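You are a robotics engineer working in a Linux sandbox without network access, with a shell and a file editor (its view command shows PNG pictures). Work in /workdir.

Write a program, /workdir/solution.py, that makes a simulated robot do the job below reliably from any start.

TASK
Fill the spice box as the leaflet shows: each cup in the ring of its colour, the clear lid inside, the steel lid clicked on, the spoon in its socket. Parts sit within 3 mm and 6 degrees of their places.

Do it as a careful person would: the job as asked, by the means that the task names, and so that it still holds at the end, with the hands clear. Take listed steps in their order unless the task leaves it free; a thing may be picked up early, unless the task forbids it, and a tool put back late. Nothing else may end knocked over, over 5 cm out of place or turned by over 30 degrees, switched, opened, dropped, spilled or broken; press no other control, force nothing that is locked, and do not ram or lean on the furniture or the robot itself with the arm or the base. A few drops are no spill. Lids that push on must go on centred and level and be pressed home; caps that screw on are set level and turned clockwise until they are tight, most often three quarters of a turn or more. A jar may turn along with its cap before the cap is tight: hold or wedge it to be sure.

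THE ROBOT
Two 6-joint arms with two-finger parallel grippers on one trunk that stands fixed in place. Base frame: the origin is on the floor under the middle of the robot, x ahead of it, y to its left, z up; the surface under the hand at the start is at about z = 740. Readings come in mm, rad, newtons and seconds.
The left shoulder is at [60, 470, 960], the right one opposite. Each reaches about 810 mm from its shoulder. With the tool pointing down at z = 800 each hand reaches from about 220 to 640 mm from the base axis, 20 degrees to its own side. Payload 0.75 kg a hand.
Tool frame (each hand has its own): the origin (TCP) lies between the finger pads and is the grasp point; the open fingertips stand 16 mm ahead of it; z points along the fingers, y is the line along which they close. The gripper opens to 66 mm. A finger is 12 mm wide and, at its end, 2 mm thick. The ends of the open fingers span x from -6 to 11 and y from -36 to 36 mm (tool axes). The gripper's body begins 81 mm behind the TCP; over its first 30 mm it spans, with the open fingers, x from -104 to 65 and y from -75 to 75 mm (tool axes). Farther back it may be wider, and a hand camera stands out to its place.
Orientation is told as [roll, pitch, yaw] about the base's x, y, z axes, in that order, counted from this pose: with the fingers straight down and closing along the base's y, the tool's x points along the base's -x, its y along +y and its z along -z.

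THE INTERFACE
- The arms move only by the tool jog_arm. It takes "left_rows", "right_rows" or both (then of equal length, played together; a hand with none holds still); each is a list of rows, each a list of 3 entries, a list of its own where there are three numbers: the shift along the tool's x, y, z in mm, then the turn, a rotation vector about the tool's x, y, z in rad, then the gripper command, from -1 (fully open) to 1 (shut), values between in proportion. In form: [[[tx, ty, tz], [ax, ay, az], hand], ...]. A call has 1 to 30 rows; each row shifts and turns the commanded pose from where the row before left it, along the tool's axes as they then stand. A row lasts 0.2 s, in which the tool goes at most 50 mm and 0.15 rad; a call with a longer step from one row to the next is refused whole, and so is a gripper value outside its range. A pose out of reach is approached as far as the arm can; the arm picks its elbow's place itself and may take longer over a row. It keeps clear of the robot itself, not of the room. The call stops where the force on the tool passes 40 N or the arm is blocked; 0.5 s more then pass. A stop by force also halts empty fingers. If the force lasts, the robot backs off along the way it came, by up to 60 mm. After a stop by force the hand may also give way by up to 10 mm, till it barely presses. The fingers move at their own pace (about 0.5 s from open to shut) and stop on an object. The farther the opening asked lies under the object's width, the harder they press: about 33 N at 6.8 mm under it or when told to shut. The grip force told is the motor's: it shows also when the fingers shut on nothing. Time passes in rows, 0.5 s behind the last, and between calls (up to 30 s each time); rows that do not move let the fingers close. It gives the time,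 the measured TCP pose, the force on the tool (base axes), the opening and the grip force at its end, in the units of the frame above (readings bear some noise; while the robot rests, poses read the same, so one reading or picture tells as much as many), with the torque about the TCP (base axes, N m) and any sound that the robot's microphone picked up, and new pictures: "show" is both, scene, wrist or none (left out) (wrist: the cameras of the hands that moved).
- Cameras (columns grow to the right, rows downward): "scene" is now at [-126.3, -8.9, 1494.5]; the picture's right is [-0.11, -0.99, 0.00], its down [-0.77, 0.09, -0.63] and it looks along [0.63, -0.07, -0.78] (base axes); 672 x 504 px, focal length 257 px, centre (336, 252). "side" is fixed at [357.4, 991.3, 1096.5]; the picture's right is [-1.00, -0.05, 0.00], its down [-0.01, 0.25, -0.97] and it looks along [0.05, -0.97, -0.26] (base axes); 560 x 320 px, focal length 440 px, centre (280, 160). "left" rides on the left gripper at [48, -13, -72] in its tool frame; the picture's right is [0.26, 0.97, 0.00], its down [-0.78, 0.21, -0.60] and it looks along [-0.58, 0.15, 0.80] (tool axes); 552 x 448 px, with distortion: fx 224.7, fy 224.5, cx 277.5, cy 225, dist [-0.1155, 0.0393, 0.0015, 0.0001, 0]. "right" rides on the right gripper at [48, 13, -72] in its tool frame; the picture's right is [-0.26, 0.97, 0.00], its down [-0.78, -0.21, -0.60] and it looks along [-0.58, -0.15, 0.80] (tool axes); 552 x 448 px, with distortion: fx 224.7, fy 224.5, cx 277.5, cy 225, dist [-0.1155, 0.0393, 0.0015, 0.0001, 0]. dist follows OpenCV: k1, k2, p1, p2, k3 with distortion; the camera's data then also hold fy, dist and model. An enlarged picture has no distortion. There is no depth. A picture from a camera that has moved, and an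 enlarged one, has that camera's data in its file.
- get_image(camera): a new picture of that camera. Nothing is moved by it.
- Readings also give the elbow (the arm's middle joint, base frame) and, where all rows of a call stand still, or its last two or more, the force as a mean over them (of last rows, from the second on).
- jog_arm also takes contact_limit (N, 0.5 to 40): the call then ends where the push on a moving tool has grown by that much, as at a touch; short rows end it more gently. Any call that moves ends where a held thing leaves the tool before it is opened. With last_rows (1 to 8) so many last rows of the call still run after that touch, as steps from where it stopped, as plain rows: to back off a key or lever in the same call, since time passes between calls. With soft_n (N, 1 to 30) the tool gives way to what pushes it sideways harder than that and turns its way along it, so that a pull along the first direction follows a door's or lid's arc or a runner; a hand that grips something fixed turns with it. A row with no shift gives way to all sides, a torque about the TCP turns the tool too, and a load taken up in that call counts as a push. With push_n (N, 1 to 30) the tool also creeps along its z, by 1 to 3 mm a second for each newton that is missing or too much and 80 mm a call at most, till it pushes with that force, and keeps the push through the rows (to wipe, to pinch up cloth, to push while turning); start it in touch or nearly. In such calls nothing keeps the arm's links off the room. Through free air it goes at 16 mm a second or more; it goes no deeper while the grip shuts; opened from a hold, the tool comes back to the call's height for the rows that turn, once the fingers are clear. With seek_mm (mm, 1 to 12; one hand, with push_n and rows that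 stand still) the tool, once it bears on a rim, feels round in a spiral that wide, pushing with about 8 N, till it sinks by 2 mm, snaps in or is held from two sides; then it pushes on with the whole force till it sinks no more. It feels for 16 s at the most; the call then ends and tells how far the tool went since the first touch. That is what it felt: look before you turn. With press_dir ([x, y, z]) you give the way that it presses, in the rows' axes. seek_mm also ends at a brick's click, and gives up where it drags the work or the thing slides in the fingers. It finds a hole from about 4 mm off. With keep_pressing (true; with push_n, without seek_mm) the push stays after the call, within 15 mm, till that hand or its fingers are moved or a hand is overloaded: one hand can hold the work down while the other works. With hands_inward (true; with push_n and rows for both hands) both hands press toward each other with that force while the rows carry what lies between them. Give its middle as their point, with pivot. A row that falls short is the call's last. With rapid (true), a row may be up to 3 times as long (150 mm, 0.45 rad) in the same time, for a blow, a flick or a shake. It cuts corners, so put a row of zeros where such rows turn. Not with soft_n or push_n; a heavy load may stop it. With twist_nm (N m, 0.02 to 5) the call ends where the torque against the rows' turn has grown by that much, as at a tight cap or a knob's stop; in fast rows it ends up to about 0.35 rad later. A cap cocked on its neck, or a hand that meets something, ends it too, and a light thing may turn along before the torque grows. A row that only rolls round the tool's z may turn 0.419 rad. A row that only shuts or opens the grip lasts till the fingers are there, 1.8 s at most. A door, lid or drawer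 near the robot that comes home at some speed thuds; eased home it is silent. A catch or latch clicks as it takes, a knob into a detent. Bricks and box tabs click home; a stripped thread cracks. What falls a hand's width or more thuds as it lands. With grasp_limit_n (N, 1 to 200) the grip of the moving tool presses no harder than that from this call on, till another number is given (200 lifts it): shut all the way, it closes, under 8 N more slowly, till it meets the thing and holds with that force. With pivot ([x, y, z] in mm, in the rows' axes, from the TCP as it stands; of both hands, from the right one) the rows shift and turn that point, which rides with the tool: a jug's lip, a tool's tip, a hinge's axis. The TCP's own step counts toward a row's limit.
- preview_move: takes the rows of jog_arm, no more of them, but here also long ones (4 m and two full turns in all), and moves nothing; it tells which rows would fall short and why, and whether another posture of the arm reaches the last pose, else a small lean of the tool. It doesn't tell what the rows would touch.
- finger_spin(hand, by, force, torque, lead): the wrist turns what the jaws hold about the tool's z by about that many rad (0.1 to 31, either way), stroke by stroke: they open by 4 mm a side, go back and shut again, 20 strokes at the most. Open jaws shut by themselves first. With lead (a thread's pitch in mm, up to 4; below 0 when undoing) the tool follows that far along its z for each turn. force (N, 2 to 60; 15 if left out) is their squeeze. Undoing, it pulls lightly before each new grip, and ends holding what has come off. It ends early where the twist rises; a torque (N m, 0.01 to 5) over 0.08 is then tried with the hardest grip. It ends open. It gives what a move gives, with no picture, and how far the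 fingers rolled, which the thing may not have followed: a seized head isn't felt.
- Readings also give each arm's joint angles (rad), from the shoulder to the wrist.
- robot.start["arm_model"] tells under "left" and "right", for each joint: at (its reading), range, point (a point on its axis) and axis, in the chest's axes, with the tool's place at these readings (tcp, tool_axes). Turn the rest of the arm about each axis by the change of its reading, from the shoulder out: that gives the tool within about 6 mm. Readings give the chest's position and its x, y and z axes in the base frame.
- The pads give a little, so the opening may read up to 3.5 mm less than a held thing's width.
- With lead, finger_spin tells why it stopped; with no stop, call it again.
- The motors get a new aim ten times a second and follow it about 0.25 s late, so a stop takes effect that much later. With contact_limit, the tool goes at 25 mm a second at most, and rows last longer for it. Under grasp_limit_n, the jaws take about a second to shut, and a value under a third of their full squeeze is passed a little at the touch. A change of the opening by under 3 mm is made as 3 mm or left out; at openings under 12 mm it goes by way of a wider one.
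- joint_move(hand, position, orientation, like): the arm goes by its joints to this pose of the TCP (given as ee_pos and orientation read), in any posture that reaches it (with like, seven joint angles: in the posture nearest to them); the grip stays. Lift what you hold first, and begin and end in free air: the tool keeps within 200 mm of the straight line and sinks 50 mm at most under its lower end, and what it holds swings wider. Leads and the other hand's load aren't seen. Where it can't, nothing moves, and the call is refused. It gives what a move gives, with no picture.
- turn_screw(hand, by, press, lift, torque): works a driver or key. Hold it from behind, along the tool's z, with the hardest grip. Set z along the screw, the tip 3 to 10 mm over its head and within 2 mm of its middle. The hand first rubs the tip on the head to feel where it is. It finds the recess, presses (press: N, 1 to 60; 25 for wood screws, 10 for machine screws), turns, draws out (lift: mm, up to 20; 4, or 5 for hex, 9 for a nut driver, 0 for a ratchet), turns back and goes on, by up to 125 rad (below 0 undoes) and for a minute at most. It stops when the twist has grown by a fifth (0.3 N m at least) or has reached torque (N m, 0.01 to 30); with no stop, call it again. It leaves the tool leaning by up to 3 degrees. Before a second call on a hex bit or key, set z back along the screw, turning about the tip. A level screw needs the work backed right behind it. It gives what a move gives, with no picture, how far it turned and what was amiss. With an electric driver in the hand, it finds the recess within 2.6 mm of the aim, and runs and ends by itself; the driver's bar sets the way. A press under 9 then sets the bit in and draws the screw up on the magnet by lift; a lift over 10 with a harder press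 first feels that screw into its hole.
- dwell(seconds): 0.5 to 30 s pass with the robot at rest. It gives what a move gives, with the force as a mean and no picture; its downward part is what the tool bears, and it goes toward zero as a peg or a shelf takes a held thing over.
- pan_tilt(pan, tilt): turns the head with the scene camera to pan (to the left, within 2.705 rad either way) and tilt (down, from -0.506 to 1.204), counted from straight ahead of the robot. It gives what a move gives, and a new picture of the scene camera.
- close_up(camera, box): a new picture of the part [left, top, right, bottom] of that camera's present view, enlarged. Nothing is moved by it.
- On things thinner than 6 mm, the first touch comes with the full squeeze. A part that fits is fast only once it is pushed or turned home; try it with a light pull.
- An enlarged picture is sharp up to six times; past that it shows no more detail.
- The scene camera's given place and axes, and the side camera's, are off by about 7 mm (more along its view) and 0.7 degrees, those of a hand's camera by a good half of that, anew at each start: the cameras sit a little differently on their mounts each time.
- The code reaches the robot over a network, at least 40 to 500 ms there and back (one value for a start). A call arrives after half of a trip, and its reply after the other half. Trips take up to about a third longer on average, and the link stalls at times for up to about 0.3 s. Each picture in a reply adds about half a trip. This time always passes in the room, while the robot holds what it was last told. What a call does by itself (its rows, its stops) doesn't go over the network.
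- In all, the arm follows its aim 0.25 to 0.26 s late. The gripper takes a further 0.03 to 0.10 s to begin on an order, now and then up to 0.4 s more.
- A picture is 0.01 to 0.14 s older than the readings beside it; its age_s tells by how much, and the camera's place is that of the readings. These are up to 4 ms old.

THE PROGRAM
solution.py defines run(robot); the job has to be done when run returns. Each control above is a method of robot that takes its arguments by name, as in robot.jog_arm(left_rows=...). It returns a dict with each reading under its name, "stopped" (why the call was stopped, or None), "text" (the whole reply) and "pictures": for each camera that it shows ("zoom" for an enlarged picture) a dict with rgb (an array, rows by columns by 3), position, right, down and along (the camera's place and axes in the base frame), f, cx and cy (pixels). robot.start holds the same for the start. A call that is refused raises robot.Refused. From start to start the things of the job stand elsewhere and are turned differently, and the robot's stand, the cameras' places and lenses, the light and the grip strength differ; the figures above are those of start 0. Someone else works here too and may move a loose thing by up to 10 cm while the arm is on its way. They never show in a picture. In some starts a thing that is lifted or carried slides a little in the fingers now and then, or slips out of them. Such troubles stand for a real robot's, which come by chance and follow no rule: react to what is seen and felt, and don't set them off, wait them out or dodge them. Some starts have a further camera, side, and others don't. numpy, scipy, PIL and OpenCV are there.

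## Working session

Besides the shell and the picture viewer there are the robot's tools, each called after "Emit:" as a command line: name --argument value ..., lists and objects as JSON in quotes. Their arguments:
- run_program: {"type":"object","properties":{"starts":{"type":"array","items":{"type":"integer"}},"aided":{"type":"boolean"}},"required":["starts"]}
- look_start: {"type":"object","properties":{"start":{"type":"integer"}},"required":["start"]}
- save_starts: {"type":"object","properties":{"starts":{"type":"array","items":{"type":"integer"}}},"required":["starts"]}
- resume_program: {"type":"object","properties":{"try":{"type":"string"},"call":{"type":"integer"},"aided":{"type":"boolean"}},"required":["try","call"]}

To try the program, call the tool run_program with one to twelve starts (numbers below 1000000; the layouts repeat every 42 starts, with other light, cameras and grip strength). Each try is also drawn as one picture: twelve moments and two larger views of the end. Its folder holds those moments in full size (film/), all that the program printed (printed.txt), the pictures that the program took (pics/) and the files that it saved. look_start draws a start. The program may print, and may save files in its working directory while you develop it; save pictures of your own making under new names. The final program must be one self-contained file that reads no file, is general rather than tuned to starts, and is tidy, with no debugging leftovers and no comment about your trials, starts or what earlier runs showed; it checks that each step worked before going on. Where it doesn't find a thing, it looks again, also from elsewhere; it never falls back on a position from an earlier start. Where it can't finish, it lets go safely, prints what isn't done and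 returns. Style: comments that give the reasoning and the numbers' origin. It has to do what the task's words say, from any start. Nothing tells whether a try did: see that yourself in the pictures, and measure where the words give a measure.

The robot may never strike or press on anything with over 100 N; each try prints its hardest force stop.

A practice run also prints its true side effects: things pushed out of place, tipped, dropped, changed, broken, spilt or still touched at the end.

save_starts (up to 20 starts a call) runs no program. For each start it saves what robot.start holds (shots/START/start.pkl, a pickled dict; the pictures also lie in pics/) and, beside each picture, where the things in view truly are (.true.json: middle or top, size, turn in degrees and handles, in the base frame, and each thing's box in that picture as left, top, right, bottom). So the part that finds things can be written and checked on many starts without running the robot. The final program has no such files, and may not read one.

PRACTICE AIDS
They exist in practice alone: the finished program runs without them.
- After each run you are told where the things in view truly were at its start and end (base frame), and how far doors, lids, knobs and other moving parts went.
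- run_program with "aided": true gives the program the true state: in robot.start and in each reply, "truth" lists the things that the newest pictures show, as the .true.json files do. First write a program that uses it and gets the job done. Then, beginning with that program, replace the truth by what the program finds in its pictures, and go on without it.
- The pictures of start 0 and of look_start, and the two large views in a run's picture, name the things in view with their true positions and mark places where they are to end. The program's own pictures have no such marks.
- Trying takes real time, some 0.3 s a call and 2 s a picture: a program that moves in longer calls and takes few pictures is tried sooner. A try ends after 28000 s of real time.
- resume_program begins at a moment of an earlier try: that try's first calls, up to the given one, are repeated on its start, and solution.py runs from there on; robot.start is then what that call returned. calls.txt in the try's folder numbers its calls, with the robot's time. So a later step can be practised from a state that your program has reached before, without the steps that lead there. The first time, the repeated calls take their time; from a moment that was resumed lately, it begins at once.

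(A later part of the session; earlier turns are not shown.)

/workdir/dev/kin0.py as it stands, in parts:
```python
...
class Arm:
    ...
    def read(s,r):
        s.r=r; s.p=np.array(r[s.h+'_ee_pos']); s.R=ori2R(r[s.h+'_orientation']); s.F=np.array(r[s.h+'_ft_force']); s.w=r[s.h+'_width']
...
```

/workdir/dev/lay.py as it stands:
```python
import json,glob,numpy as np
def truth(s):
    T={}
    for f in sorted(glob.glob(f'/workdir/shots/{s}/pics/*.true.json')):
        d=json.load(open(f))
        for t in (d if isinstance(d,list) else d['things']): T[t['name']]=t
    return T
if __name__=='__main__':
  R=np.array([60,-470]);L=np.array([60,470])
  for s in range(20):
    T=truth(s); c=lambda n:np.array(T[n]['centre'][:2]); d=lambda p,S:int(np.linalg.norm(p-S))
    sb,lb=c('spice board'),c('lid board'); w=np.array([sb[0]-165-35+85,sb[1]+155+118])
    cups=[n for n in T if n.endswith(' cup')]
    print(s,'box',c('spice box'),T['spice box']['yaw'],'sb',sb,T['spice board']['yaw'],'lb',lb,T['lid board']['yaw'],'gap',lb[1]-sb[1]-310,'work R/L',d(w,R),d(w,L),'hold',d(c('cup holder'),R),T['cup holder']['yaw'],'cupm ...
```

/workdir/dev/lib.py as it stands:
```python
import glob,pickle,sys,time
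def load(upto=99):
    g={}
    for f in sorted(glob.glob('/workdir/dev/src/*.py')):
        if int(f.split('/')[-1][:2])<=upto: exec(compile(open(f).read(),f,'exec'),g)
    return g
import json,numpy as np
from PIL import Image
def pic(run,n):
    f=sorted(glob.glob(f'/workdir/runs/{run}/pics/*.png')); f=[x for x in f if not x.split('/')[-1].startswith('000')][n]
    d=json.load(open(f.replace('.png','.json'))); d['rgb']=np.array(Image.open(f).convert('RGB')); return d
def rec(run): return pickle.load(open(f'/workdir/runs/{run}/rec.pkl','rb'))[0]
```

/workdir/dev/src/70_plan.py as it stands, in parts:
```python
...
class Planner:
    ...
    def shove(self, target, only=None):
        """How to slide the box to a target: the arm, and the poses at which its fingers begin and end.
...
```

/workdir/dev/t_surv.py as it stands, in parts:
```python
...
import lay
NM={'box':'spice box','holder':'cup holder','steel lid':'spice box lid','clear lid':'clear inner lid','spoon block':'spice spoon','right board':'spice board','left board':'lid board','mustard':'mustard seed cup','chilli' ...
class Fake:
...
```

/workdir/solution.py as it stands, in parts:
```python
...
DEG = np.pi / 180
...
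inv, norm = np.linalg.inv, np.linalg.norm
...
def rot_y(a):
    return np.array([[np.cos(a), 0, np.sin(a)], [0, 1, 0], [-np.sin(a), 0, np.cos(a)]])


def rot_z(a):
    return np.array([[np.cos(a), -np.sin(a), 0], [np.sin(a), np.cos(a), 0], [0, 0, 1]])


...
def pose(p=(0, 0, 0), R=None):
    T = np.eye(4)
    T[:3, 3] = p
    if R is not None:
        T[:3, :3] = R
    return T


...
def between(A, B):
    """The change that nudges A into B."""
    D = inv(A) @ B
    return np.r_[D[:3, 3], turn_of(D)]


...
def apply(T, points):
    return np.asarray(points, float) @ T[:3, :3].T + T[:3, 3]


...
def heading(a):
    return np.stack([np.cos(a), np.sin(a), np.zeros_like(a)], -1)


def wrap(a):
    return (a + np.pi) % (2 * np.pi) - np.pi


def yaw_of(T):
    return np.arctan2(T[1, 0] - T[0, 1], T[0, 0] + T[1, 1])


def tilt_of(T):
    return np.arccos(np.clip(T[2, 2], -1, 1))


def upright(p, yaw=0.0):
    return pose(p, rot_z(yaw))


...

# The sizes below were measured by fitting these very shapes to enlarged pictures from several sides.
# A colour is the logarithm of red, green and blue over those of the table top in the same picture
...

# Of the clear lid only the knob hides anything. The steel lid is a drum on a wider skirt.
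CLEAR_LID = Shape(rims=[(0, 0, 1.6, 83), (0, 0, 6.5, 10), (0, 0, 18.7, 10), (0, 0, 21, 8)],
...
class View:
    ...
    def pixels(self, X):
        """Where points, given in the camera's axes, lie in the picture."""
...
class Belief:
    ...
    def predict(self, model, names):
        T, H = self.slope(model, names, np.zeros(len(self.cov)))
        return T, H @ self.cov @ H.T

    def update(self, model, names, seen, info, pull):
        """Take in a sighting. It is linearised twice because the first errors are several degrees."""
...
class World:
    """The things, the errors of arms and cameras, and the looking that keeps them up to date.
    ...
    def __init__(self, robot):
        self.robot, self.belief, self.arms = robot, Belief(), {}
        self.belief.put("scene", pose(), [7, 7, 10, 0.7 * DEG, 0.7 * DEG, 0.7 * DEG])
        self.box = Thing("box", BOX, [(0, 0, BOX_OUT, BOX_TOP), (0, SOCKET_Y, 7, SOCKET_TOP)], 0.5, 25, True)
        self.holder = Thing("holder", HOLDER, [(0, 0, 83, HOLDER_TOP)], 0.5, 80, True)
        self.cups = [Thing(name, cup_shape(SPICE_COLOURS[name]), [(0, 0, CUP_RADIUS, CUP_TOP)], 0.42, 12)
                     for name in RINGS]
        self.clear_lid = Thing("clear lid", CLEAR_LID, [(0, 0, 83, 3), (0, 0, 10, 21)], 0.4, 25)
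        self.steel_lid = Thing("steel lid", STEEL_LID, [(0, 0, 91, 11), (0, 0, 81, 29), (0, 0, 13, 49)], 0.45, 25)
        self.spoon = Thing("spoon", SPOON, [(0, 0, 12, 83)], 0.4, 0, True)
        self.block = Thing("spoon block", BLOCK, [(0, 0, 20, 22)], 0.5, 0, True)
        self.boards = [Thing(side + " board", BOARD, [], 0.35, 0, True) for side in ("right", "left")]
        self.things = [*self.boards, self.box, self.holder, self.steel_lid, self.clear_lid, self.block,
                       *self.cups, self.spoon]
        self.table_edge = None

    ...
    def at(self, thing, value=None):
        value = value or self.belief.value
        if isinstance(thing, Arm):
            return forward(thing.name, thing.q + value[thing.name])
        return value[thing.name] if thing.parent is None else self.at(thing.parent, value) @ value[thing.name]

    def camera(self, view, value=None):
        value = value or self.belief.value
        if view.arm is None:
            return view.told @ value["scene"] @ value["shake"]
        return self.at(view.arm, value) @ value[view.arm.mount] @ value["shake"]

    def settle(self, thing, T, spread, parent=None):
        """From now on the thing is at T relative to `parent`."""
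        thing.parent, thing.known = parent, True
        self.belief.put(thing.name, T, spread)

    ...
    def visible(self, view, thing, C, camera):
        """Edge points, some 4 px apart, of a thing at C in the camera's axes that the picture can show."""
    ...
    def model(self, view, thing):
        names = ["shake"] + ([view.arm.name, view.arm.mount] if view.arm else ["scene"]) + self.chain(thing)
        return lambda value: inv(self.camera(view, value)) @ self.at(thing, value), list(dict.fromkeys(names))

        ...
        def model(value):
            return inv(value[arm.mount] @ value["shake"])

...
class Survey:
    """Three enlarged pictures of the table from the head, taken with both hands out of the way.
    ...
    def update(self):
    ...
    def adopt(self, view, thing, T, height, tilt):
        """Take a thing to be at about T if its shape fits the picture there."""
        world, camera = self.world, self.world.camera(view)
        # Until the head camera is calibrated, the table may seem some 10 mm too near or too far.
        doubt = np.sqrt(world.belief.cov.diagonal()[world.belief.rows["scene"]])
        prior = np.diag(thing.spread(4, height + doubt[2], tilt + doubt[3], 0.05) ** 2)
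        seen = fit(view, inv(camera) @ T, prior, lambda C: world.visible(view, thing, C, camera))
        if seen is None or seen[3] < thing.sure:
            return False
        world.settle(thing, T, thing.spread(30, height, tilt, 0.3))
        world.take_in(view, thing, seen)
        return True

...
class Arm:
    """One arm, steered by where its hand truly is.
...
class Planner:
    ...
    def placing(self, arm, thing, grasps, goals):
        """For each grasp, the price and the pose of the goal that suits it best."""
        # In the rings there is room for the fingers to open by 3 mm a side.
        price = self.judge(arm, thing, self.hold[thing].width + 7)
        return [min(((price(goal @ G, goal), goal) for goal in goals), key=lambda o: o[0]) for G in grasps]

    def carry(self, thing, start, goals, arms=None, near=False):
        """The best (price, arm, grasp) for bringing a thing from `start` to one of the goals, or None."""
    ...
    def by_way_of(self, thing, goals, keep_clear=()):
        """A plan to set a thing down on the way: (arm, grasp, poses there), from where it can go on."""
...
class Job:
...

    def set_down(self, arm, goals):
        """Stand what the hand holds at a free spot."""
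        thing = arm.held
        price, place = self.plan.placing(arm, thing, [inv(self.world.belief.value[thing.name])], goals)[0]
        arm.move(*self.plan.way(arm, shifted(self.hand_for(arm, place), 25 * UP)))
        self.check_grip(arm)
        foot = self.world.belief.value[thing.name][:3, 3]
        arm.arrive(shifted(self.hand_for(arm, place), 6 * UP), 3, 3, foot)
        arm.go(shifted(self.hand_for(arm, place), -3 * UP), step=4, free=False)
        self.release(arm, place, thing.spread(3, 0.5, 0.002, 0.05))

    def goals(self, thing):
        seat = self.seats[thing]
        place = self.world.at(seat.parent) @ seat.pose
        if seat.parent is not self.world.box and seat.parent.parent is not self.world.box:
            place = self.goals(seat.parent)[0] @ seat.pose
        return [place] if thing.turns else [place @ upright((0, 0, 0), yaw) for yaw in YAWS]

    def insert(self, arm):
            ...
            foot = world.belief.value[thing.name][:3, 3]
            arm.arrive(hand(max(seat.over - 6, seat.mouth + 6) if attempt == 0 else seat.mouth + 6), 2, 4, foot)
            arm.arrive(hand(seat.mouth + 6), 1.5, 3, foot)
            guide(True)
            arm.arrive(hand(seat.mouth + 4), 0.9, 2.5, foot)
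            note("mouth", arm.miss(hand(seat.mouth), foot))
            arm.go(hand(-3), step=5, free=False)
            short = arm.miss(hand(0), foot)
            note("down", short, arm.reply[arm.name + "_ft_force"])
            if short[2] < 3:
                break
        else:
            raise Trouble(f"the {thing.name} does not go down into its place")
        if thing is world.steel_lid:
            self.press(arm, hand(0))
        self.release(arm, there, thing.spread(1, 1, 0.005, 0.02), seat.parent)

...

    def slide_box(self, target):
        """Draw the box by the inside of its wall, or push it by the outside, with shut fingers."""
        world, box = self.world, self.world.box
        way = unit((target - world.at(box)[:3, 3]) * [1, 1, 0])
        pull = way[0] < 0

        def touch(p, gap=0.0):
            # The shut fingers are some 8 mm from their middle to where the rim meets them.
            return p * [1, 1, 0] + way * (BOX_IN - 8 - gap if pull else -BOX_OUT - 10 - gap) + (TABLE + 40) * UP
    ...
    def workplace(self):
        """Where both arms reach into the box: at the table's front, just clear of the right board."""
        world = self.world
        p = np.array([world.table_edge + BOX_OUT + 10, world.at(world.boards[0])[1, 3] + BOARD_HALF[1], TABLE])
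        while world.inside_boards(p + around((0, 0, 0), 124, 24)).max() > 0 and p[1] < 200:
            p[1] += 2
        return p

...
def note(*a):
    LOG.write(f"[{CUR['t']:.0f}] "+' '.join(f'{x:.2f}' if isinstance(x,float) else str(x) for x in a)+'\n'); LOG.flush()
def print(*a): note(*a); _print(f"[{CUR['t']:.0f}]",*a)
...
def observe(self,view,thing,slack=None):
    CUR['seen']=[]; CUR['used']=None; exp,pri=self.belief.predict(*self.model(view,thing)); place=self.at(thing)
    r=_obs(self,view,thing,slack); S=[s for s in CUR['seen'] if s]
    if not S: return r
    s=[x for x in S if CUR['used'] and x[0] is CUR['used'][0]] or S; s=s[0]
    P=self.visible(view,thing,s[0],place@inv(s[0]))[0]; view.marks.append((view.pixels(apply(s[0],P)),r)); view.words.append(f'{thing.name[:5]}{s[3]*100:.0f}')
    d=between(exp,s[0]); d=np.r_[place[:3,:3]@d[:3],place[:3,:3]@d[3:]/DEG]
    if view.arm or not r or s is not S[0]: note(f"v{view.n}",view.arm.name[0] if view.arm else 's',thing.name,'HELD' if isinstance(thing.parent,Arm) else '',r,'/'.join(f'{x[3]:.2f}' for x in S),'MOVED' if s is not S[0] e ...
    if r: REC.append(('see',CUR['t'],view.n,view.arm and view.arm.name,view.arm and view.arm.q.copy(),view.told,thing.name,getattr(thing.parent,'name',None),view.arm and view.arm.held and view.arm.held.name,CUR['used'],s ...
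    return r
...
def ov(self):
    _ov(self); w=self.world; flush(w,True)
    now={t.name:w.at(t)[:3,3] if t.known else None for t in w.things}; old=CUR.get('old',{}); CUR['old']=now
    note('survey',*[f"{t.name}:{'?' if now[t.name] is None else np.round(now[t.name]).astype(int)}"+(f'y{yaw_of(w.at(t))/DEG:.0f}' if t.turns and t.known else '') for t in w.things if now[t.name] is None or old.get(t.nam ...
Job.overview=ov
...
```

```bash
cd /workdir/dev; cat > build.sh <<'E'
cd /workdir/dev
if [ "$1" = clean ]; then cat src/*.py | grep -v '^ *note(' > ../solution.py; else cat src/*.py debug.py $1 > ../solution.py; fi
python3 -m py_compile ../solution.py; rm -rf ../__pycache__
E
cat > debug.py <<'E'

# ===== development aids =====
import pickle, time, traceback, os
np.set_printoptions(precision=1, suppress=True, linewidth=200)
LOG=open('log.txt','w'); REC=[]; CUR={'t':0,'n':0,'truth':{},'seen':[],'used':None}
NM={'box':'spice box','holder':'cup holder','steel lid':'spice box lid','clear lid':'clear inner lid','spoon':'spice spoon','right board':'spice board','left board':'lid board','mustard':'mustard seed cup','chilli':'chilli powder cup','spoon block':'-'}
MID={'box':(0,-13,28),'holder':(0,0,10),'steel lid':(0,0,25),'clear lid':(0,0,10.5),'spoon':(0,0,41.5),'right board':(0,0,15),'left board':(0,0,4)}
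_print=print
def note(*a):
    LOG.write(f"[{CUR['t']:.0f}] "+' '.join(f'{x:.2f}' if isinstance(x,float) else str(x) for x in a)+'\n'); LOG.flush()
def print(*a): note(*a); _print(f"[{CUR['t']:.0f}]",*[str(x)[:110] if 'Traceback' not in str(x) else x for x in a])
class Spy:
    def __init__(s,r): s.r=r; s.start=r.start; s.Refused=r.Refused
    def __getattr__(s,n):
        f=getattr(s.r,n)
        def g(**k):
            r=f(**k); CUR['calls']=CUR.get('calls',0)+1
            if r.get('pictures') and r.get('truth'): CUR['truth']={t['name']:t for t in r['truth']}; CUR.setdefault('alltruth',{}).update(CUR['truth'])
            return r
        return g
def terr(w,t):
    tr=CUR['truth'].get(NM.get(t.name,t.name+' cup'))
    if not tr: return ''
    T=w.at(t); e=apply(T,MID.get(t.name,(0,0,21.5)))-tr['centre']
    return f"T{np.array(tr['centre']).astype(int)}e{e.round().astype(int)}"+(f"y{wrap(yaw_of(T)-(tr['yaw']+90)*DEG)/DEG:.0f}" if t.turns else '')+(f"t{tilt_of(T)/DEG:.0f}/{tr['tilt']}" if tr['tilt']>2 or tilt_of(T)>.05 else '')
_take=Arm.take
def take(self,reply):
    _take(self,reply); CUR['t']=reply['t']
    REC.append(('read',reply['t'],self.name,self.read,getattr(self,'aim',None),self.opening,reply[self.name+'_ft_force']))
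    for l in reply['text'].split('\n'):
        if 'heard' in l.lower(): note('SOUND',l)
    if reply['stopped']: note('STOP',self.name,reply['stopped'][:90],self.read[:3,3],'call',CUR.get('calls'))
Arm.take=take
_pic=World.picture
def picture(self,arm=None,box=None):
    flush(self); v=_pic(self,arm,box); CUR['n']+=1; v.n=CUR['n']; v.marks=[]; v.words=[]; CUR.setdefault('views',[]).append(v); return v
World.picture=picture
def flush(w,all=False):
    keep=[]
    for v in CUR.get('views',[]):
        if v.arm is None and not all: keep.append(v); continue
        im=(v.rgb[...,::-1]**0.75*255).astype(np.uint8)
        for uv,ok in v.marks:
            for u in np.round(uv).astype(int): im[np.clip(u[1],0,im.shape[0]-1),np.clip(u[0],0,im.shape[1]-1)]=(0,255,0) if ok else (0,0,255)
        cv2.putText(im,f"{v.n} "+' '.join(v.words)[:70],(2,12),0,0.42,(0,255,255),1)
        cv2.imwrite(f'v{v.n:03d}.jpg',im,[1,88])
    CUR['views']=keep
_match=World.match
def match(self,view,thing,place,e,p):
    r=_match(self,view,thing,place,e,p); CUR['seen'].append(r); return r
World.match=match
_ti=World.take_in
def take_in(self,view,thing,seen): CUR['used']=seen; _ti(self,view,thing,seen)
World.take_in=take_in
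_obs=World.observe
def observe(self,view,thing,slack=None,news_only=False):
    CUR['seen']=[]; CUR['used']=None; exp,pri=self.belief.predict(*self.model(view,thing)); place=self.at(thing)
    r=_obs(self,view,thing,slack,news_only); S=[s for s in CUR['seen'] if s]
    if not S:
        if view.arm: note(f"v{view.n}",view.arm.name[0],thing.name,'unseen')
        return r
    s=CUR['used'] or S[0]
    P=self.visible(view,thing,s.pose,place@inv(s.pose))[0]; view.marks.append((view.pixels(apply(s.pose,P)),r)); view.words.append(f'{thing.name[:5]}{s.share*100:.0f}')
    d=between(exp,s.pose); d=np.r_[place[:3,:3]@d[:3],place[:3,:3]@d[3:]/DEG]
    if view.arm or not r or s is not S[0]: note(f"v{view.n}",view.arm.name[0] if view.arm else 's',thing.name,'HELD' if isinstance(thing.parent,Arm) else '',r,'/'.join(f'{x.share:.2f}' for x in S),'MOVED' if s is not S[0] else '',len(P),d,terr(self,thing))
    if r: REC.append(('see',CUR['t'],view.n,view.arm and view.arm.name,view.arm and view.arm.q.copy(),view.told,thing.name,getattr(thing.parent,'name',None),view.arm and view.arm.held and view.arm.held.name,tuple(s),self.at(thing)))
    return r
World.observe=observe
_trial=Survey.trial
def trial(self,thing,T,loose):
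    f=_trial(self,thing,T,loose)
    if f and CUR.get('old'): X=self.world.camera(f.view)@f.seen.pose; note('  find',thing.name,'loose' if loose else '',float(f.merit),float(f.seen.share),apply(X,thing.middle),tilt_of(X)/DEG)
    return f
Survey.trial=trial
def wrapj(name):
    f=getattr(Job,name)
    def g(self,*a,**k):
        if name!='calibrate' or not a[0].calibrated: note('>',name,*[x.name for x in a if hasattr(x,'name')],'call',CUR.get('calls'))
        REC.append(('step',CUR['t'],name,[x.name for x in a if hasattr(x,'name')])); return f(self,*a,**k)
    setattr(Job,name,g)
for n in('calibrate','pick','set_down','insert','slide_box','recover'): wrapj(n)
_ov=Job.overview
def ov(self):
    _ov(self); w=self.world; flush(w,True); CUR['truth']=CUR.get('alltruth',{})
    now={t.name:w.at(t)[:3,3] if t.known else None for t in w.things}; old=CUR.get('old',{}); CUR['old']=now
    note('survey',*[f"{t.name}:{'?' if now[t.name] is None else np.round(now[t.name]).astype(int)}"+(f'y{yaw_of(w.at(t))/DEG:.0f}' if t.turns and t.known else '')+(f't{tilt_of(w.at(t))/DEG:.0f}' if t.known and tilt_of(w.at(t))>.05 else '')+(terr(w,t) if old and t.name in w.belief.value else '') for t in w.things if now[t.name] is None or old.get(t.name) is None or norm(now[t.name]-old[t.name])>6])
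Job.overview=ov
def verdict(job):
    job.robot.get_image(camera='scene'); T=CUR['truth']
    if 'spice box' not in T: return
    b=T['spice box']; B=upright(b['centre'],(b['yaw']+90)*DEG)@pose((0,13,-28)); out=[]
    for t,s in job.seats.items():
        tr=T.get(NM.get(t.name,t.name+' cup')) or CUR['alltruth'][NM.get(t.name,t.name+' cup')]
        want=B@(job.seats[job.world.holder].pose if s.parent is job.world.holder else pose())@s.pose; e=tr['centre']-apply(want,MID.get(t.name,(0,0,21.5)))
        y=wrap((tr['yaw']-b['yaw'])*DEG)/DEG if t.turns else 0
        if NM.get(t.name,t.name+' cup') in T or t.parent is not s.parent: out.append(f"{t.name[:4]}{norm(e):.0f}"+(f'y{y:.0f}' if t.turns else '')+(f"t{tr['tilt']}" if tr['tilt']>1 else ''))
    print('END',' '.join(out))
_run=run
def run(robot):
    _init=Job.__init__
    def init(self,r): _init(self,r); CUR['job']=self
    Job.__init__=init; t0=time.time()
    try: _run(Spy(robot))
    except Exception: print(traceback.format_exc()[-700:])
    w=CUR['job'].world; flush(w,True); verdict(CUR['job'])
    for s,a in w.arms.items(): note(s,'offsets',w.belief.value[s]/DEG,'mount',between(a.told_mount,w.belief.value[a.mount])[:3])
    pickle.dump((REC,w.belief.value,{s:a.told_mount for s,a in w.arms.items()}),open('rec.pkl','wb')); note('real s',time.time()-t0)
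E
cat > t_plan.py <<'E'
from lib import *
G=load(99); G['note']=lambda *a:None; globals().update(G)
import lay
NM={'box':'spice box','holder':'cup holder','steel lid':'spice box lid','clear lid':'clear inner lid','spoon block':'spice spoon','spoon':'spice spoon','right board':'spice board','left board':'lid board','mustard':'mustard seed cup','chilli':'chilli powder cup'}
AZ={6:0,15:200,1:180,7:180}
def make(s,dx=0,dy=0):
    class R: start=pickle.load(open(f'../shots/{s}/start.pkl','rb'))
    j=Job(R); w=j.world; T=lay.truth(s)
    for t in w.things:
        tr=T[NM.get(t.name,t.name+' cup')]; yaw=(tr['yaw']+90)*DEG; p=np.r_[tr['centre'][:2],max(740,tr['foot_top_z'][0])]+[dx,dy,0]
        if t is w.box: p=p+13*heading(np.float64(yaw+np.pi/2))
        X=upright(p,yaw)
        if t in w.cups and tr['tilt']>10: X=pose(tr['centre'],rot_z(AZ[s]*DEG)@rot_y(tr['tilt']*DEG))@pose(-t.middle)
        w.settle(t,X,np.ones(6))
    w.table_edge=w.at(w.boards[0])[0,3]-205
    return j,w
ln=lambda T:int(np.arccos(-T[2,2])/DEG)
if __name__=='__main__':
  for s in map(int,sys.argv[1:]):
    j,w=make(s); t0=time.time(); out=[]; home=w.at(w.box)[:3,3].copy()
    wp=j.plan.workplace(); a,f,l=j.plan.shove(wp); out.append(f'pull {(wp-home).round()} {a.name[0]}{ln(f)} z{f[2,3]:.0f} {time.time()-t0:.0f}s')
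    w.settle(w.box,upright(wp,yaw_of(w.at(w.box))),np.ones(6))
    for c in w.cups:
        if norm(w.at(c)[:2,3]-wp[:2])<113:
            p=j.plan.by_way_of(c,j.goals(c),[(wp,125),(wp+[90,0,0],125)]); w.settle(c,p.goals[0],np.ones(6)); out.append(f'aside {p.goals[0][:3,3].round()}')
    for t,seat in j.seats.items():
        for k in range(3):
            p=j.plan.carry(t,w.at(t),j.goals(t))
            if p: break
            t1=time.time(); p=j.plan.by_way_of(t,j.goals(t))
            if not p: break
            pl=j.plan.placing(p.arm,t,[p.grasp],p.goals)[0][1]
            out.append(f'VIA {p.arm.name[0]}{ln(w.at(t)@p.grasp)}>{ln(pl@p.grasp)} {p.goals[0][:2,3].round()} t{tilt_of(pl)/DEG:.0f} {time.time()-t1:.0f}s'); w.settle(t,p.goals[0],np.ones(6))
        out.append(f'{t.name[:4]} '+(f'{p.arm.name[0]}{ln(p.grasp)} {p.price:.0f}' if p else 'NONE'))
        w.settle(t,seat.pose,np.ones(6),seat.parent)
    a,f,l=j.plan.shove(home); out.append(f'push {a.name[0]}{ln(f)} z{f[2,3]:.0f}')
    print(s,wp.round(),'|'.join(out),f'{time.time()-t0:.0f}s',flush=True)
E
(timeout 560 python3 t_plan.py 0 2 4 6 1 > a.txt 2>&1 &) ; timeout 560 python3 t_plan.py 16 5 19 15 > b.txt 2>&1; sleep 8; cat a.txt b.txt
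```

```text
0 [425.  12. 740.] pull [-65. -19.   0.] r18 z794 1s|hold r0 8|salt r18 8|fenn r25 13|must r19 14|chil r30 13|turm r10 7|rock r10 7|cumi r19 15|clea l10 7|stee l18 5|spoo r0 3|push r10 z782 2s
2 [467. -24. 740.] pull [-68.  -6.   0.] r18 z794 1s|hold r10 12|salt r18 8|fenn r25 13|must r30 14|chil r30 13|turm r10 8|rock r10 7|cumi r10 12|clea l25 12|stee l25 8|spoo r10 3|push r10 z782 2s
4 [392.  68. 740.] pull [-148.  -13.    0.] l10 z794 0s|aside [601. 245. 749.]|hold r10 15|salt r18 11|fenn r29 17|must r30 17|chil r30 21|turm r10 8|rock l10 9|cumi r29 19|clea l0 5|stee l0 2|spoo r10 3|push l10 z782 3s
6 [417.  16. 740.] pull [-79. -21.   0.] l10 z794 1s|hold r0 9|salt r18 8|fenn r25 13|must r19 14|VIA r27>6 [ 592. -221.] t90 14s|VIA r37>32 [ 581. -225.] t20 2s|chil r30 13|turm r10 7|rock r10 7|cumi l10 9|clea l10 7|stee l18 4|spoo r0 2|push r18 z782 18s
1 [467. -24. 740.] pull [-23.  -5.   0.] r10 z794 0s|hold r0 10|salt r18 8|fenn r25 14|must r19 14|chil r30 13|turm r10 7|rock r10 8|cumi r29 13|clea l25 12|stee l25 8|spoo r0 3|push r10 z782 2s
16 [437.  16. 740.] pull [-153.  -15.    0.] l30 z794 1s|VIA r10>10 [ 618. -329.] t0 2s|hold r10 12|salt r18 9|fenn r25 14|must r29 15|chil r30 18|turm r10 8|rock r10 11|cumi r30 16|clea l18 8|stee l18 5|spoo r10 3|push l18 z782 4s
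5 [342.  68. 740.] pull [-131.  -19.    0.] l0 z794 1s|aside [521. 245. 749.]|hold r10 11|salt r18 8|fenn r25 13|must r30 15|chil r30 16|turm r10 7|rock l0 7|cumi r19 15|clea l0 5|stee l0 2|spoo r0 2|push l0 z782 4s
19 [443. -40. 740.] pull [-47.  29.   0.] l25 z794 1s|hold r0 5|salt r10 6|fenn r18 11|must r19 12|chil r18 12|turm r10 7|rock r10 7|cumi r0 10|clea l25 12|stee l25 8|spoo r0 2|push l18 z782 2s
15 [417.  16. 740.] pull [-59. -13.   0.] l10 z794 1s|hold r0 10|salt r18 8|fenn r25 13|must l18 12|chil r30 13|VIA r10>10 [ 345. -386.] t90 21s|VIA r30>39 [ 341. -390.] t20 3s|turm r10 7|rock r10 7|cumi r19 14|clea l10 7|stee l18 4|spoo r0 2|push r10 z782 26s
```

```bash
cd /workdir/dev; sh build.sh
```

```text
(no output)
```

Emit:
run_program --starts '[0,2,3,4,13,16]' --aided true

```text
start 0: the program ran to its end; ended at 223 s after 111 calls; force stops 0; side effects: none; picture: runs/013_start0/film.png
truly, at the start (base frame, mm): spice box middle [490.0, 18.0, 768.0], turned -90.0 degrees; cup holder middle [533.0, -332.0, 759.0], turned -87.0 degrees; salt cup middle [401.0, -227.0, 770.0], turned -87.0 degrees; turmeric cup middle [309.0, -391.0, 770.0], turned -176.0 degrees; mustard seed cup middle [480.0, -190.0, 770.0], turned 95.0 degrees; fennel cup middle [394.0, -304.0, 770.0], turned -87.0 degrees; chilli powder cup middle [562.0, -145.0, 770.0], turned -87.0 degrees; cumin cup middle [390.0, -135.0, 770.0], turned -38.0 degrees; rock salt cup middle [300.0, -35.0, 761.0], turned -112.0 degrees; clear inner lid middle [373.0, 235.0, 759.0], turned -83.0 degrees; spice spoon middle [312.0, -151.0, 791.0], turned -87.0 degrees; spice box lid middle [505.0, 378.0, 774.0], turned -83.0 degrees; spice board middle [453.0, -270.0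, 755.0], turned -87.0 degrees; lid board middle [442.0, 310.0, 744.0], turned -83.0 degrees
truly, at the end (base frame, mm): spice box middle [384.0, 146.0, 768.0], turned -84.0 degrees; cup holder middle [527.0, -315.0, 759.0], turned -88.0 degrees; salt cup middle [401.0, -227.0, 770.0], turned -87.0 degrees; turmeric cup middle [309.0, -391.0, 770.0], turned -176.0 degrees; mustard seed cup middle [451.0, -100.0, 766.0], turned 66.0 degrees; fennel cup middle [394.0, -304.0, 770.0], turned -87.0 degrees; chilli powder cup middle [576.0, -132.0, 770.0], turned -95.0 degrees; cumin cup middle [390.0, -135.0, 770.0], turned -38.0 degrees; rock salt cup middle [300.0, -35.0, 761.0], turned -112.0 degrees; clear inner lid middle [349.0, 332.0, 759.0], turned -93.0 degrees; spice spoon middle [312.0, -151.0, 791.0], turned -87.0 degrees; spice box lid middle [504.0, 451.0, 774.0], turned -94.0 degrees; lid board middle [430.0, 398.0, 744.0], turned -94.0 degrees; spice board middle [453.0, -270.0, 755.0], turned -87.0 degrees; yellow t-shirt middle [633.0, -591.0, 772.0], its own corners (two of the hem, then the upper outer ends) [[554.0, -595.0, 741.0], [626.0, -587.0, 741.0], [682.0, -689.0, 741.0], [578.0, -514.0, 741.0]], the middle of its top edge [717.0, -614.0, 745.0], 21% lying open; blue napkin middle [642.0, 618.0, 765.0], its own corners [[600.0, 626.0, 741.0], [638.0, 728.0, 741.0], [592.0, 637.0, 789.0], [707.0, 494.0, 743.0]], 21% lying open
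[95] Trouble: the box is not where it was.
[137] Trouble: the left hand does not recognise the things under it.
[158] Trouble: the left hand does not recognise the things under it.
[180] Trouble: the left hand does not recognise the things under it.
[201] Trouble: the left hand does not recognise the things under it.
[222] Trouble: the left hand does not recognise the things under it.
[222] END hold495y-4 salt386 fenn497 must237t21 chil400 turm501 rock165 cumi322 clea181 stee319 spoo220y-3

start 2: the program ran to its end; ended at 615 s after 398 calls; force stops 0; side effects: none; picture: runs/013_start2/film.png
truly, at the start (base frame, mm): spice box middle [536.0, -31.0, 768.0], turned -85.0 degrees; cup holder middle [627.0, -357.0, 756.0], turned 178.0 degrees; salt cup middle [450.0, -270.0, 770.0], turned -90.0 degrees; turmeric cup middle [383.0, -420.0, 770.0], turned -117.0 degrees; mustard seed cup middle [530.0, -195.0, 770.0], turned -90.0 degrees; fennel cup middle [483.0, -369.0, 770.0], turned 177.0 degrees; chilli powder cup middle [639.0, -190.0, 770.0], turned -10.0 degrees; cumin cup middle [370.0, -251.0, 770.0], turned 114.0 degrees; rock salt cup middle [346.0, -93.0, 761.0], turned 177.0 degrees; clear inner lid middle [403.0, 196.0, 759.0], turned -87.0 degrees; spice spoon middle [365.0, -190.0, 791.0], turned -90.0 degrees; spice box lid middle [545.0, 329.0, 774.0], turned -87.0 degrees; spice board middle [500.0, -315.0, 755.0], turned -90.0 degrees; lid board middle [478.0, 265.0, 744.0], turned -87.0 degrees
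truly, at the end (base frame, mm): spice box middle [473.0, -44.0, 768.0], turned -99.0 degrees; cup holder middle [476.0, -30.0, 755.0], turned -100.0 degrees; salt cup middle [477.0, -31.0, 766.0], turned -54.0 degrees; turmeric cup middle [467.0, -86.0, 766.0], turned -51.0 degrees; mustard seed cup middle [519.0, -67.0, 766.0], turned -159.0 degrees; fennel cup middle [528.0, -11.0, 766.0], turned 168.0 degrees; chilli powder cup middle [486.0, 26.0, 766.0], turned 11.0 degrees; cumin cup middle [433.0, 6.0, 766.0], turned 120.0 degrees; rock salt cup middle [424.0, -50.0, 766.0], turned -177.0 degrees; clear inner lid middle [476.0, -31.0, 798.0], turned -67.0 degrees; spice spoon middle [365.0, -190.0, 791.0], turned -90.0 degrees; spice box lid middle [475.0, -31.0, 813.0], turned -112.0 degrees; spice board middle [500.0, -315.0, 755.0], turned -90.0 degrees; lid board middle [478.0, 265.0, 744.0], turned -87.0 degrees; blue napkin middle [692.0, 568.0, 765.0], its own corners [[650.0, 576.0, 741.0], [688.0, 678.0, 741.0], [642.0, 587.0, 789.0], [757.0, 444.0, 743.0]], 21% lying open
[51] Trouble: the right hand does not see the box where it should be.
[103] Trouble: the right hand does not see the box where it should be.
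[546] Trouble: the fingers shut to 0 mm on the spoon.
[567] Trouble: the fingers shut to 0 mm on the spoon.
[590] Trouble: the fingers shut to 0 mm on the spoon.
[612] Trouble: the fingers shut to 0 mm on the spoon.
[615] END hold2y-1 salt2 fenn1 must1 chil3 turm1 rock2 cumi2 clea1 stee0 spoo108y9

start 3: the program ran to its end; ended at 518 s after 343 calls; force stops 0; side effects: none; picture: runs/013_start3/film.png
truly, at the start (base frame, mm): spice box middle [490.0, -32.0, 768.0], turned -90.0 degrees; cup holder middle [553.0, -416.0, 759.0], turned -49.0 degrees; salt cup middle [402.0, -285.0, 770.0], turned -93.0 degrees; turmeric cup middle [340.0, -457.0, 770.0], turned 146.0 degrees; mustard seed cup middle [293.0, -93.0, 761.0], turned -62.0 degrees; fennel cup middle [387.0, -374.0, 770.0], turned -142.0 degrees; chilli powder cup middle [586.0, -234.0, 770.0], turned 62.0 degrees; cumin cup middle [289.0, -281.0, 770.0], turned 142.0 degrees; rock salt cup middle [497.0, -237.0, 770.0], turned 98.0 degrees; clear inner lid middle [362.0, 187.0, 759.0], turned -92.0 degrees; spice spoon middle [322.0, -201.0, 791.0], turned -93.0 degrees; spice box lid middle [514.0, 308.0, 774.0], turned -92.0 degrees; spice board middle [450.0, -333.0, 755.0], turned -93.0 degrees; lid board middle [442.0, 250.0, 744.0], turned -92.0 degrees
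truly, at the end (base frame, mm): spice box middle [398.0, -53.0, 768.0], turned -90.0 degrees; cup holder middle [398.0, -39.0, 755.0], turned -90.0 degrees; salt cup middle [398.0, -38.0, 766.0], turned -78.0 degrees; turmeric cup middle [397.0, -95.0, 766.0], turned -93.0 degrees; mustard seed cup middle [448.0, -68.0, 766.0], turned -121.0 degrees; fennel cup middle [446.0, -10.0, 766.0], turned -157.0 degrees; chilli powder cup middle [397.0, 18.0, 766.0], turned 107.0 degrees; cumin cup middle [349.0, -10.0, 766.0], turned -112.0 degrees; rock salt cup middle [349.0, -68.0, 766.0], turned 84.0 degrees; clear inner lid middle [398.0, -41.0, 798.0], turned -61.0 degrees; spice spoon middle [324.0, -199.0, 791.0], turned -92.0 degrees; spice box lid middle [398.0, -40.0, 813.0], turned -136.0 degrees; spice board middle [450.0, -333.0, 755.0], turned -93.0 degrees; lid board middle [442.0, 250.0, 744.0], turned -92.0 degrees; blue napkin middle [642.0, 568.0, 765.0], its own corners [[600.0, 576.0, 741.0], [638.0, 678.0, 741.0], [592.0, 587.0, 789.0], [707.0, 444.0, 743.0]], 21% lying open
[50] Trouble: the right hand does not see the box where it should be.
[438] Trouble: the fingers shut to 0 mm on the spoon.
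[457] Trouble: the fingers shut to 0 mm on the spoon.
[476] Trouble: the fingers shut to 0 mm on the spoon.
[494] Trouble: the fingers shut to 0 mm on the spoon.
[515] Trouble: the fingers shut to 0 mm on the spoon.
[518] END hold1y0 salt2 fenn2 must2 chil2 turm1 rock1 cumi2 clea1 stee0 spoo91y-2t4

start 4: the program ran to its end; ended at 626 s after 339 calls; force stops 0; side effects: none; picture: runs/013_start4/film.png
truly, at the start (base frame, mm): spice box middle [540.0, 68.0, 768.0], turned -90.0 degrees; cup holder middle [603.0, -321.0, 756.0], turned -93.0 degrees; salt cup middle [437.0, -182.0, 770.0], turned -126.0 degrees; turmeric cup middle [378.0, -278.0, 770.0], turned -30.0 degrees; mustard seed cup middle [570.0, -101.0, 770.0], turned 106.0 degrees; fennel cup middle [440.0, -247.0, 770.0], turned -90.0 degrees; chilli powder cup middle [649.0, -103.0, 770.0], turned 37.0 degrees; cumin cup middle [417.0, -96.0, 770.0], turned -142.0 degrees; rock salt cup middle [370.0, -6.0, 761.0], turned -156.0 degrees; clear inner lid middle [432.0, 285.0, 759.0], turned -86.0 degrees; spice spoon middle [365.0, -90.0, 791.0], turned -90.0 degrees; spice box lid middle [572.0, 420.0, 774.0], turned -86.0 degrees; lid board middle [506.0, 356.0, 744.0], turned -86.0 degrees; spice board middle [500.0, -215.0, 755.0], turned -90.0 degrees
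truly, at the end (base frame, mm): spice box middle [376.0, 53.0, 768.0], turned -92.0 degrees; cup holder middle [376.0, 67.0, 755.0], turned -91.0 degrees; salt cup middle [377.0, 67.0, 766.0], turned -143.0 degrees; turmeric cup middle [374.0, 12.0, 766.0], turned 25.0 degrees; mustard seed cup middle [424.0, 38.0, 766.0], turned 76.0 degrees; fennel cup middle [426.0, 93.0, 766.0], turned 156.0 degrees; chilli powder cup middle [377.0, 122.0, 766.0], turned 70.0 degrees; cumin cup middle [329.0, 96.0, 766.0], turned -174.0 degrees; rock salt cup middle [328.0, 39.0, 766.0], turned -83.0 degrees; clear inner lid middle [432.0, 285.0, 759.0], turned -86.0 degrees; spice spoon middle [365.0, -90.0, 791.0], turned -90.0 degrees; spice box lid middle [572.0, 420.0, 774.0], turned -86.0 degrees; lid board middle [506.0, 356.0, 744.0], turned -86.0 degrees; yellow t-shirt middle [683.0, -541.0, 772.0], its own corners (two of the hem, then the upper outer ends) [[604.0, -545.0, 741.0], [676.0, -537.0, 741.0], [732.0, -639.0, 741.0], [628.0, -464.0, 741.0]], the middle of its top edge [767.0, -564.0, 745.0], 21% lying open; spice board middle [500.0, -215.0, 755.0], turned -90.0 degrees; blue napkin middle [692.0, 668.0, 765.0], its own corners [[650.0, 676.0, 741.0], [688.0, 778.0, 741.0], [642.0, 687.0, 789.0], [757.0, 544.0, 743.0]], 21% lying open
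[261] Trouble: the fennel does not sit in its place.
[523] Trouble: the cumin does not sit in its place.
[530] Trouble: no hand can bring the cumin nearer to its place.
[530] Trouble: no hand can bring the cumin nearer to its place.
[530] Trouble: no hand can bring the cumin nearer to its place.
[530] Trouble: no hand can bring the cumin nearer to its place.
[530] END hold1y1 salt1 fenn1 must2 chil1 turm2 rock1 cumi0 clea229 stee406 spoo50y2

start 13: the program ran to its end; ended at 446 s after 241 calls; force stops 0; side effects: none; picture: runs/013_start13/film.png
truly, at the start (base frame, mm): spice box middle [498.0, -78.0, 768.0], turned -96.0 degrees; cup holder middle [516.0, -433.0, 759.0], turned -90.0 degrees; salt cup middle [388.0, -323.0, 770.0], turned -90.0 degrees; turmeric cup middle [309.0, -406.0, 770.0], turned -89.0 degrees; mustard seed cup middle [465.0, -307.0, 770.0], turned 16.0 degrees; fennel cup middle [379.0, -400.0, 770.0], turned -90.0 degrees; chilli powder cup middle [553.0, -232.0, 770.0], turned 0.0 degrees; cumin cup middle [289.0, -160.0, 761.0], turned -58.0 degrees; rock salt cup middle [288.0, -332.0, 770.0], turned -39.0 degrees; clear inner lid middle [378.0, 157.0, 759.0], turned -94.0 degrees; spice spoon middle [303.0, -243.0, 791.0], turned -90.0 degrees; spice box lid middle [534.0, 272.0, 774.0], turned -94.0 degrees; lid board middle [460.0, 217.0, 744.0], turned -94.0 degrees; spice board middle [439.0, -368.0, 755.0], turned -90.0 degrees
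truly, at the end (base frame, mm): spice box middle [469.0, -54.0, 768.0], turned -93.0 degrees; cup holder middle [470.0, -42.0, 755.0], turned -93.0 degrees; salt cup middle [470.0, -42.0, 766.0], turned -92.0 degrees; turmeric cup middle [309.0, -406.0, 770.0], turned -89.0 degrees; mustard seed cup middle [518.0, -72.0, 766.0], turned 61.0 degrees; fennel cup middle [520.0, -16.0, 766.0], turned 113.0 degrees; chilli powder cup middle [553.0, -232.0, 770.0], turned 0.0 degrees; cumin cup middle [289.0, -160.0, 761.0], turned -58.0 degrees; rock salt cup middle [288.0, -332.0, 770.0], turned -39.0 degrees; clear inner lid middle [378.0, 157.0, 759.0], turned -94.0 degrees; spice spoon middle [303.0, -243.0, 791.0], turned -90.0 degrees; spice box lid middle [534.0, 272.0, 774.0], turned -94.0 degrees; spice box leaflet middle [779.0, -90.0, 873.0], turned -82.0 degrees; lid board middle [460.0, 217.0, 744.0], turned -94.0 degrees; spice board middle [439.0, -368.0, 755.0], turned -90.0 degrees; blue napkin middle [642.0, 518.0, 765.0], its own corners [[600.0, 526.0, 741.0], [638.0, 628.0, 741.0], [592.0, 537.0, 789.0], [707.0, 394.0, 743.0]], 21% lying open
[198] Trouble: the fennel does not sit in its place.
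[277] Trouble: the mustard does not sit in its place.
[331] Trouble: the right hand does not see the mustard where it should be.
[362] Trouble: as the mustard sits in the fingers, it cannot be put down there.
[409] Trouble: the mustard does not sit in its place.
[443] Trouble: the fingers shut to 32 mm on the mustard.
[446] END hold1y0 salt1 fenn1 must1 chil260 turm347 rock296 cumi201 clea222 stee322 spoo187y3

start 16: the program ran to its end; ended at 605 s after 373 calls; force stops 0; side effects: none; picture: runs/013_start16/film.png
truly, at the start (base frame, mm): spice box middle [590.0, 18.0, 768.0], turned -90.0 degrees; cup holder middle [638.0, -370.0, 756.0], turned 86.0 degrees; salt cup middle [495.0, -219.0, 770.0], turned -90.0 degrees; turmeric cup middle [411.0, -402.0, 770.0], turned 74.0 degrees; mustard seed cup middle [416.0, -216.0, 770.0], turned -177.0 degrees; fennel cup middle [485.0, -296.0, 770.0], turned -90.0 degrees; chilli powder cup middle [659.0, -143.0, 770.0], turned -90.0 degrees; cumin cup middle [592.0, -204.0, 770.0], turned -180.0 degrees; rock salt cup middle [560.0, -143.0, 770.0], turned -162.0 degrees; clear inner lid middle [472.0, 251.0, 759.0], turned -96.0 degrees; spice spoon middle [409.0, -140.0, 791.0], turned -90.0 degrees; spice box lid middle [633.0, 360.0, 774.0], turned -96.0 degrees; spice board middle [545.0, -264.0, 755.0], turned -90.0 degrees; lid board middle [557.0, 308.0, 744.0], turned -96.0 degrees
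truly, at the end (base frame, mm): spice box middle [446.0, 6.0, 768.0], turned -87.0 degrees; cup holder middle [446.0, 19.0, 755.0], turned -86.0 degrees; salt cup middle [446.0, 20.0, 766.0], turned -87.0 degrees; turmeric cup middle [449.0, -37.0, 766.0], turned 152.0 degrees; mustard seed cup middle [497.0, -7.0, 766.0], turned 53.0 degrees; fennel cup middle [493.0, 50.0, 766.0], turned -103.0 degrees; chilli powder cup middle [443.0, 76.0, 766.0], turned -57.0 degrees; cumin cup middle [395.0, 44.0, 766.0], turned -87.0 degrees; rock salt cup middle [399.0, -12.0, 766.0], turned -159.0 degrees; clear inner lid middle [445.0, 18.0, 798.0], turned -123.0 degrees; spice spoon middle [409.0, -140.0, 791.0], turned -90.0 degrees; spice box lid middle [445.0, 19.0, 813.0], turned -139.0 degrees; spice board middle [545.0, -264.0, 755.0], turned -90.0 degrees; lid board middle [557.0, 308.0, 744.0], turned -96.0 degrees
[239] Trouble: the mustard does not sit in its place.
[519] Trouble: the fingers shut to 0 mm on the spoon.
[541] Trouble: the fingers shut to 0 mm on the spoon.
[558] Trouble: seen from near by, the spoon cannot be taken as planned.
[580] Trouble: the fingers shut to 0 mm on the spoon.
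[601] Trouble: the fingers shut to 0 mm on the spoon.
[604] END hold1y1 salt1 fenn1 must2 chil1 turm1 rock1 cumi1 clea1 stee0 spoo67y-3
```

```bash
cd /workdir; cut -c1-210 runs/013_start0/log.txt | head -52
```

```text
[4] survey right board:[ 454 -270  740]y2 left board:[447 308 740]y7 box:[495  30 740]y-0 holder:[ 537 -334  749]y2 steel lid:[510 377 749] clear lid:[379 235 749] spoon block:[ 318 -152  749]y2 salt:[ 405 -228
[4] > slide_box call 6
[4] > calibrate right call 6
[38] v5 r holder  True 0.74  308 [-8.8  6.5 -4.3  1.8  0.5 -1.6] T[ 533 -332  759]e[ 1 -3  0]y-1
[38] v5 r right board  True 0.96  84 [ 2.9 -1.3 -1.6  0.  -0.1  0. ] T[ 453 -270  755]e[-1 -1  0]y-1
[38] v5 r box unseen
[38] v5 r steel lid unseen
[38] v5 r clear lid unseen
[41] v6 r box  True 0.56  239 [-2.9  3.1  1.   0.3 -0.1  0.3] T[490  18 768]e[ 4 -5  0]y0
[41] v6 r holder  True 0.82  88 [ 1.2 -0.6  1.8 -0.2 -0.2  0.1] T[ 533 -332  759]e[ 2 -4  0]y-1
[41] v6 r right board  True 0.93  72 [ 0.8 -0.6  0.  -0.1 -0.  -0.1] T[ 453 -270  755]e[ 0 -2  0]y-1
[41] v6 r steel lid unseen
[41] v6 r clear lid unseen
[47] v7 r holder  True 0.82  440 [ 0.1 -0.9  0.2 -0.  -0.1 -0. ] T[ 533 -332  759]e[ 1 -4  0]y-1
[47] v7 r right board  True 0.94  100 [ 1.4 -0.5 -0.7  0.1  0.1  0.1] T[ 453 -270  755]e[-2 -6 -1]y-1
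[47] v7 r box  True 0.63  42 [-0.4 -0.2  0.5 -0.3  0.1 -0.2] T[490  18 768]e[ 1 -6  1]y-0
[47] v7 r steel lid unseen
[47] v7 r clear lid unseen
[51] v8 r box  True 0.66/0.66  404 [ 1.6 -0.6 -0.3 -0.2 -0.3 -0.1] T[490  18 768]e[ 1 -5  1]y-0
[58] slid [ 6.9 -0.9  3.8] [8.5, 11.4, -1.2] [0. 0. 0. 0. 0. 0.]
[60] slid [ 7.2 -1.9  4.5] [9.2, 9.2, 0.2] [ 0.3 -0.2  2.3  0.4 -0.1 -0. ]
[61] slid [ 4.4 -0.2  5. ] [8.6, 8.4, 0.8] [ 0.7  1.   2.8  0.7  0.  -0. ]
[62] slid [4.6 0.1 4.8] [6.5, 3.1, 10.7] [ 0.9  2.3  4.   0.7 -0.1 -0. ]
[64] v9 r box  True 0.68/0.69  399 [ 3.4 -2.1 -0.3 -0.  -0.2 -1.2] T[428   2 768]e[ 0 -3  0]y-0
[70] survey box:[428  12 740]y-1T[428   2 768]e[ 0 -3  0]y-0 holder:[ 530 -336  749]y2T[ 533 -332  759]e[-3 -4  0]y-1 salt:[ 400 -231  749]T[ 401 -227  770]e[-1 -4  1] fennel:[ 393 -308  749]T[ 394 -304  770]e[
[70] plan holder 8.65 right 0.00
[79] v13 r box  True 0.65/0.66  355 [-0.2  0.5 -0.1  0.1 -0.1 -0.1] T[428   2 768]e[ 0 -3  0]y-1
[79] > pick holder call 31
[84] v14 r holder  True 0.80/0.80  534 [0.3 0.8 0.3 0.2 0.1 0.1] T[ 533 -332  759]e[-3 -4  0]y-1
[86] v15 r holder  True 0.73/0.73  594 [0.2 0.1 0.2 0.1 0.1 0. ] T[ 533 -332  759]e[-2 -4  0]y-1
[90] v16 r holder HELD True 0.76/0.76  349 [-0.6  0.  -1.   0.2  1.6 -0.2] T[ 533 -332  789]e[-2 -4 -1]y0
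[90] > insert right call 39
[95] v17 r holder HELD True 0.27/0.53 MOVED 534 [ -5.7  -5.4 -10.3 -13.2  10.5   1.9] T[437  -2 802]e[-1 -4  1]y-1t18/19
[95] v18 r box unseen
[95] v19 s box  False 0.17/0.27  487 [ 0.5 -0.3 -0.6 -0.1  0.  -0. ] T[385 146 768]e[  43 -147    0]y-8
[95] Trouble: the box is not where it was.
[95] > recover call 43
[98] > set_down right call 44
[102] v20 r holder HELD True 0.49/0.72 MOVED 505 [-0.2 -1.  -2.2 -3.6  1.9 -0.2] T[ 528 -313  785]e[-1 -4  0]y0t4/4
[112] v23 s left board  True 0.18/0.36 MOVED 219 [-16.3   0.5  -2.2   0.2  -0.  -10.4] T[430 398 744]e[ -2 -92  -1]y0
[112] v22 s box  False 0.16/0.17  416 [ 0.2 -0.5  0.2 -0.  -0.  -0. ] T[384 146 768]e[  44 -147    0]y-8
[112] v23 s steel lid  False 0.17/0.17  309 [-0.5  1.6  0.   0.   0.   0.1] T[504 451 774]e[  3 -77   0]
[112] v23 s clear lid  False 0.23/0.20  146 [ 0.7  1.9  0.9  0.1 -0.   0. ] T[349 332 759]e[ 26 -99   0]
[112]   find box  0.41 0.72 [386.  156.3 767.2] 0.13
[112]   find steel lid  0.60 0.70 [506.2 447.6 775.2] 0.36
[112]   find clear lid  0.37 0.70 [351.6 329.3 760.7] 0.09
[112]   find mustard  0.56 0.78 [ 462.1 -105.5  754.4] 21.13
[112]   find chilli  0.47 0.82 [ 581.9 -136.8  766.4] 0.12
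[112] survey left board:[428 306 739]y-4T[430 398 744]e[ -2 -92  -1]y0 box:[385 156 740]y6T[384 146 768]e[ 2 -3  0]y-0 holder:[ 523 -323  749]y0T[ 527 -315  759]e[-4 -8  0]y-2 steel lid:[508 449 749]T[504 451 7
[112] > pick rock salt call 54
[112] > calibrate left call 54
[128] v25 l box  True 0.57  231 [-15.7   1.5  -2.   -0.8   0.9   0.7] T[384 146 768]e[-1 -1  0]y0
```

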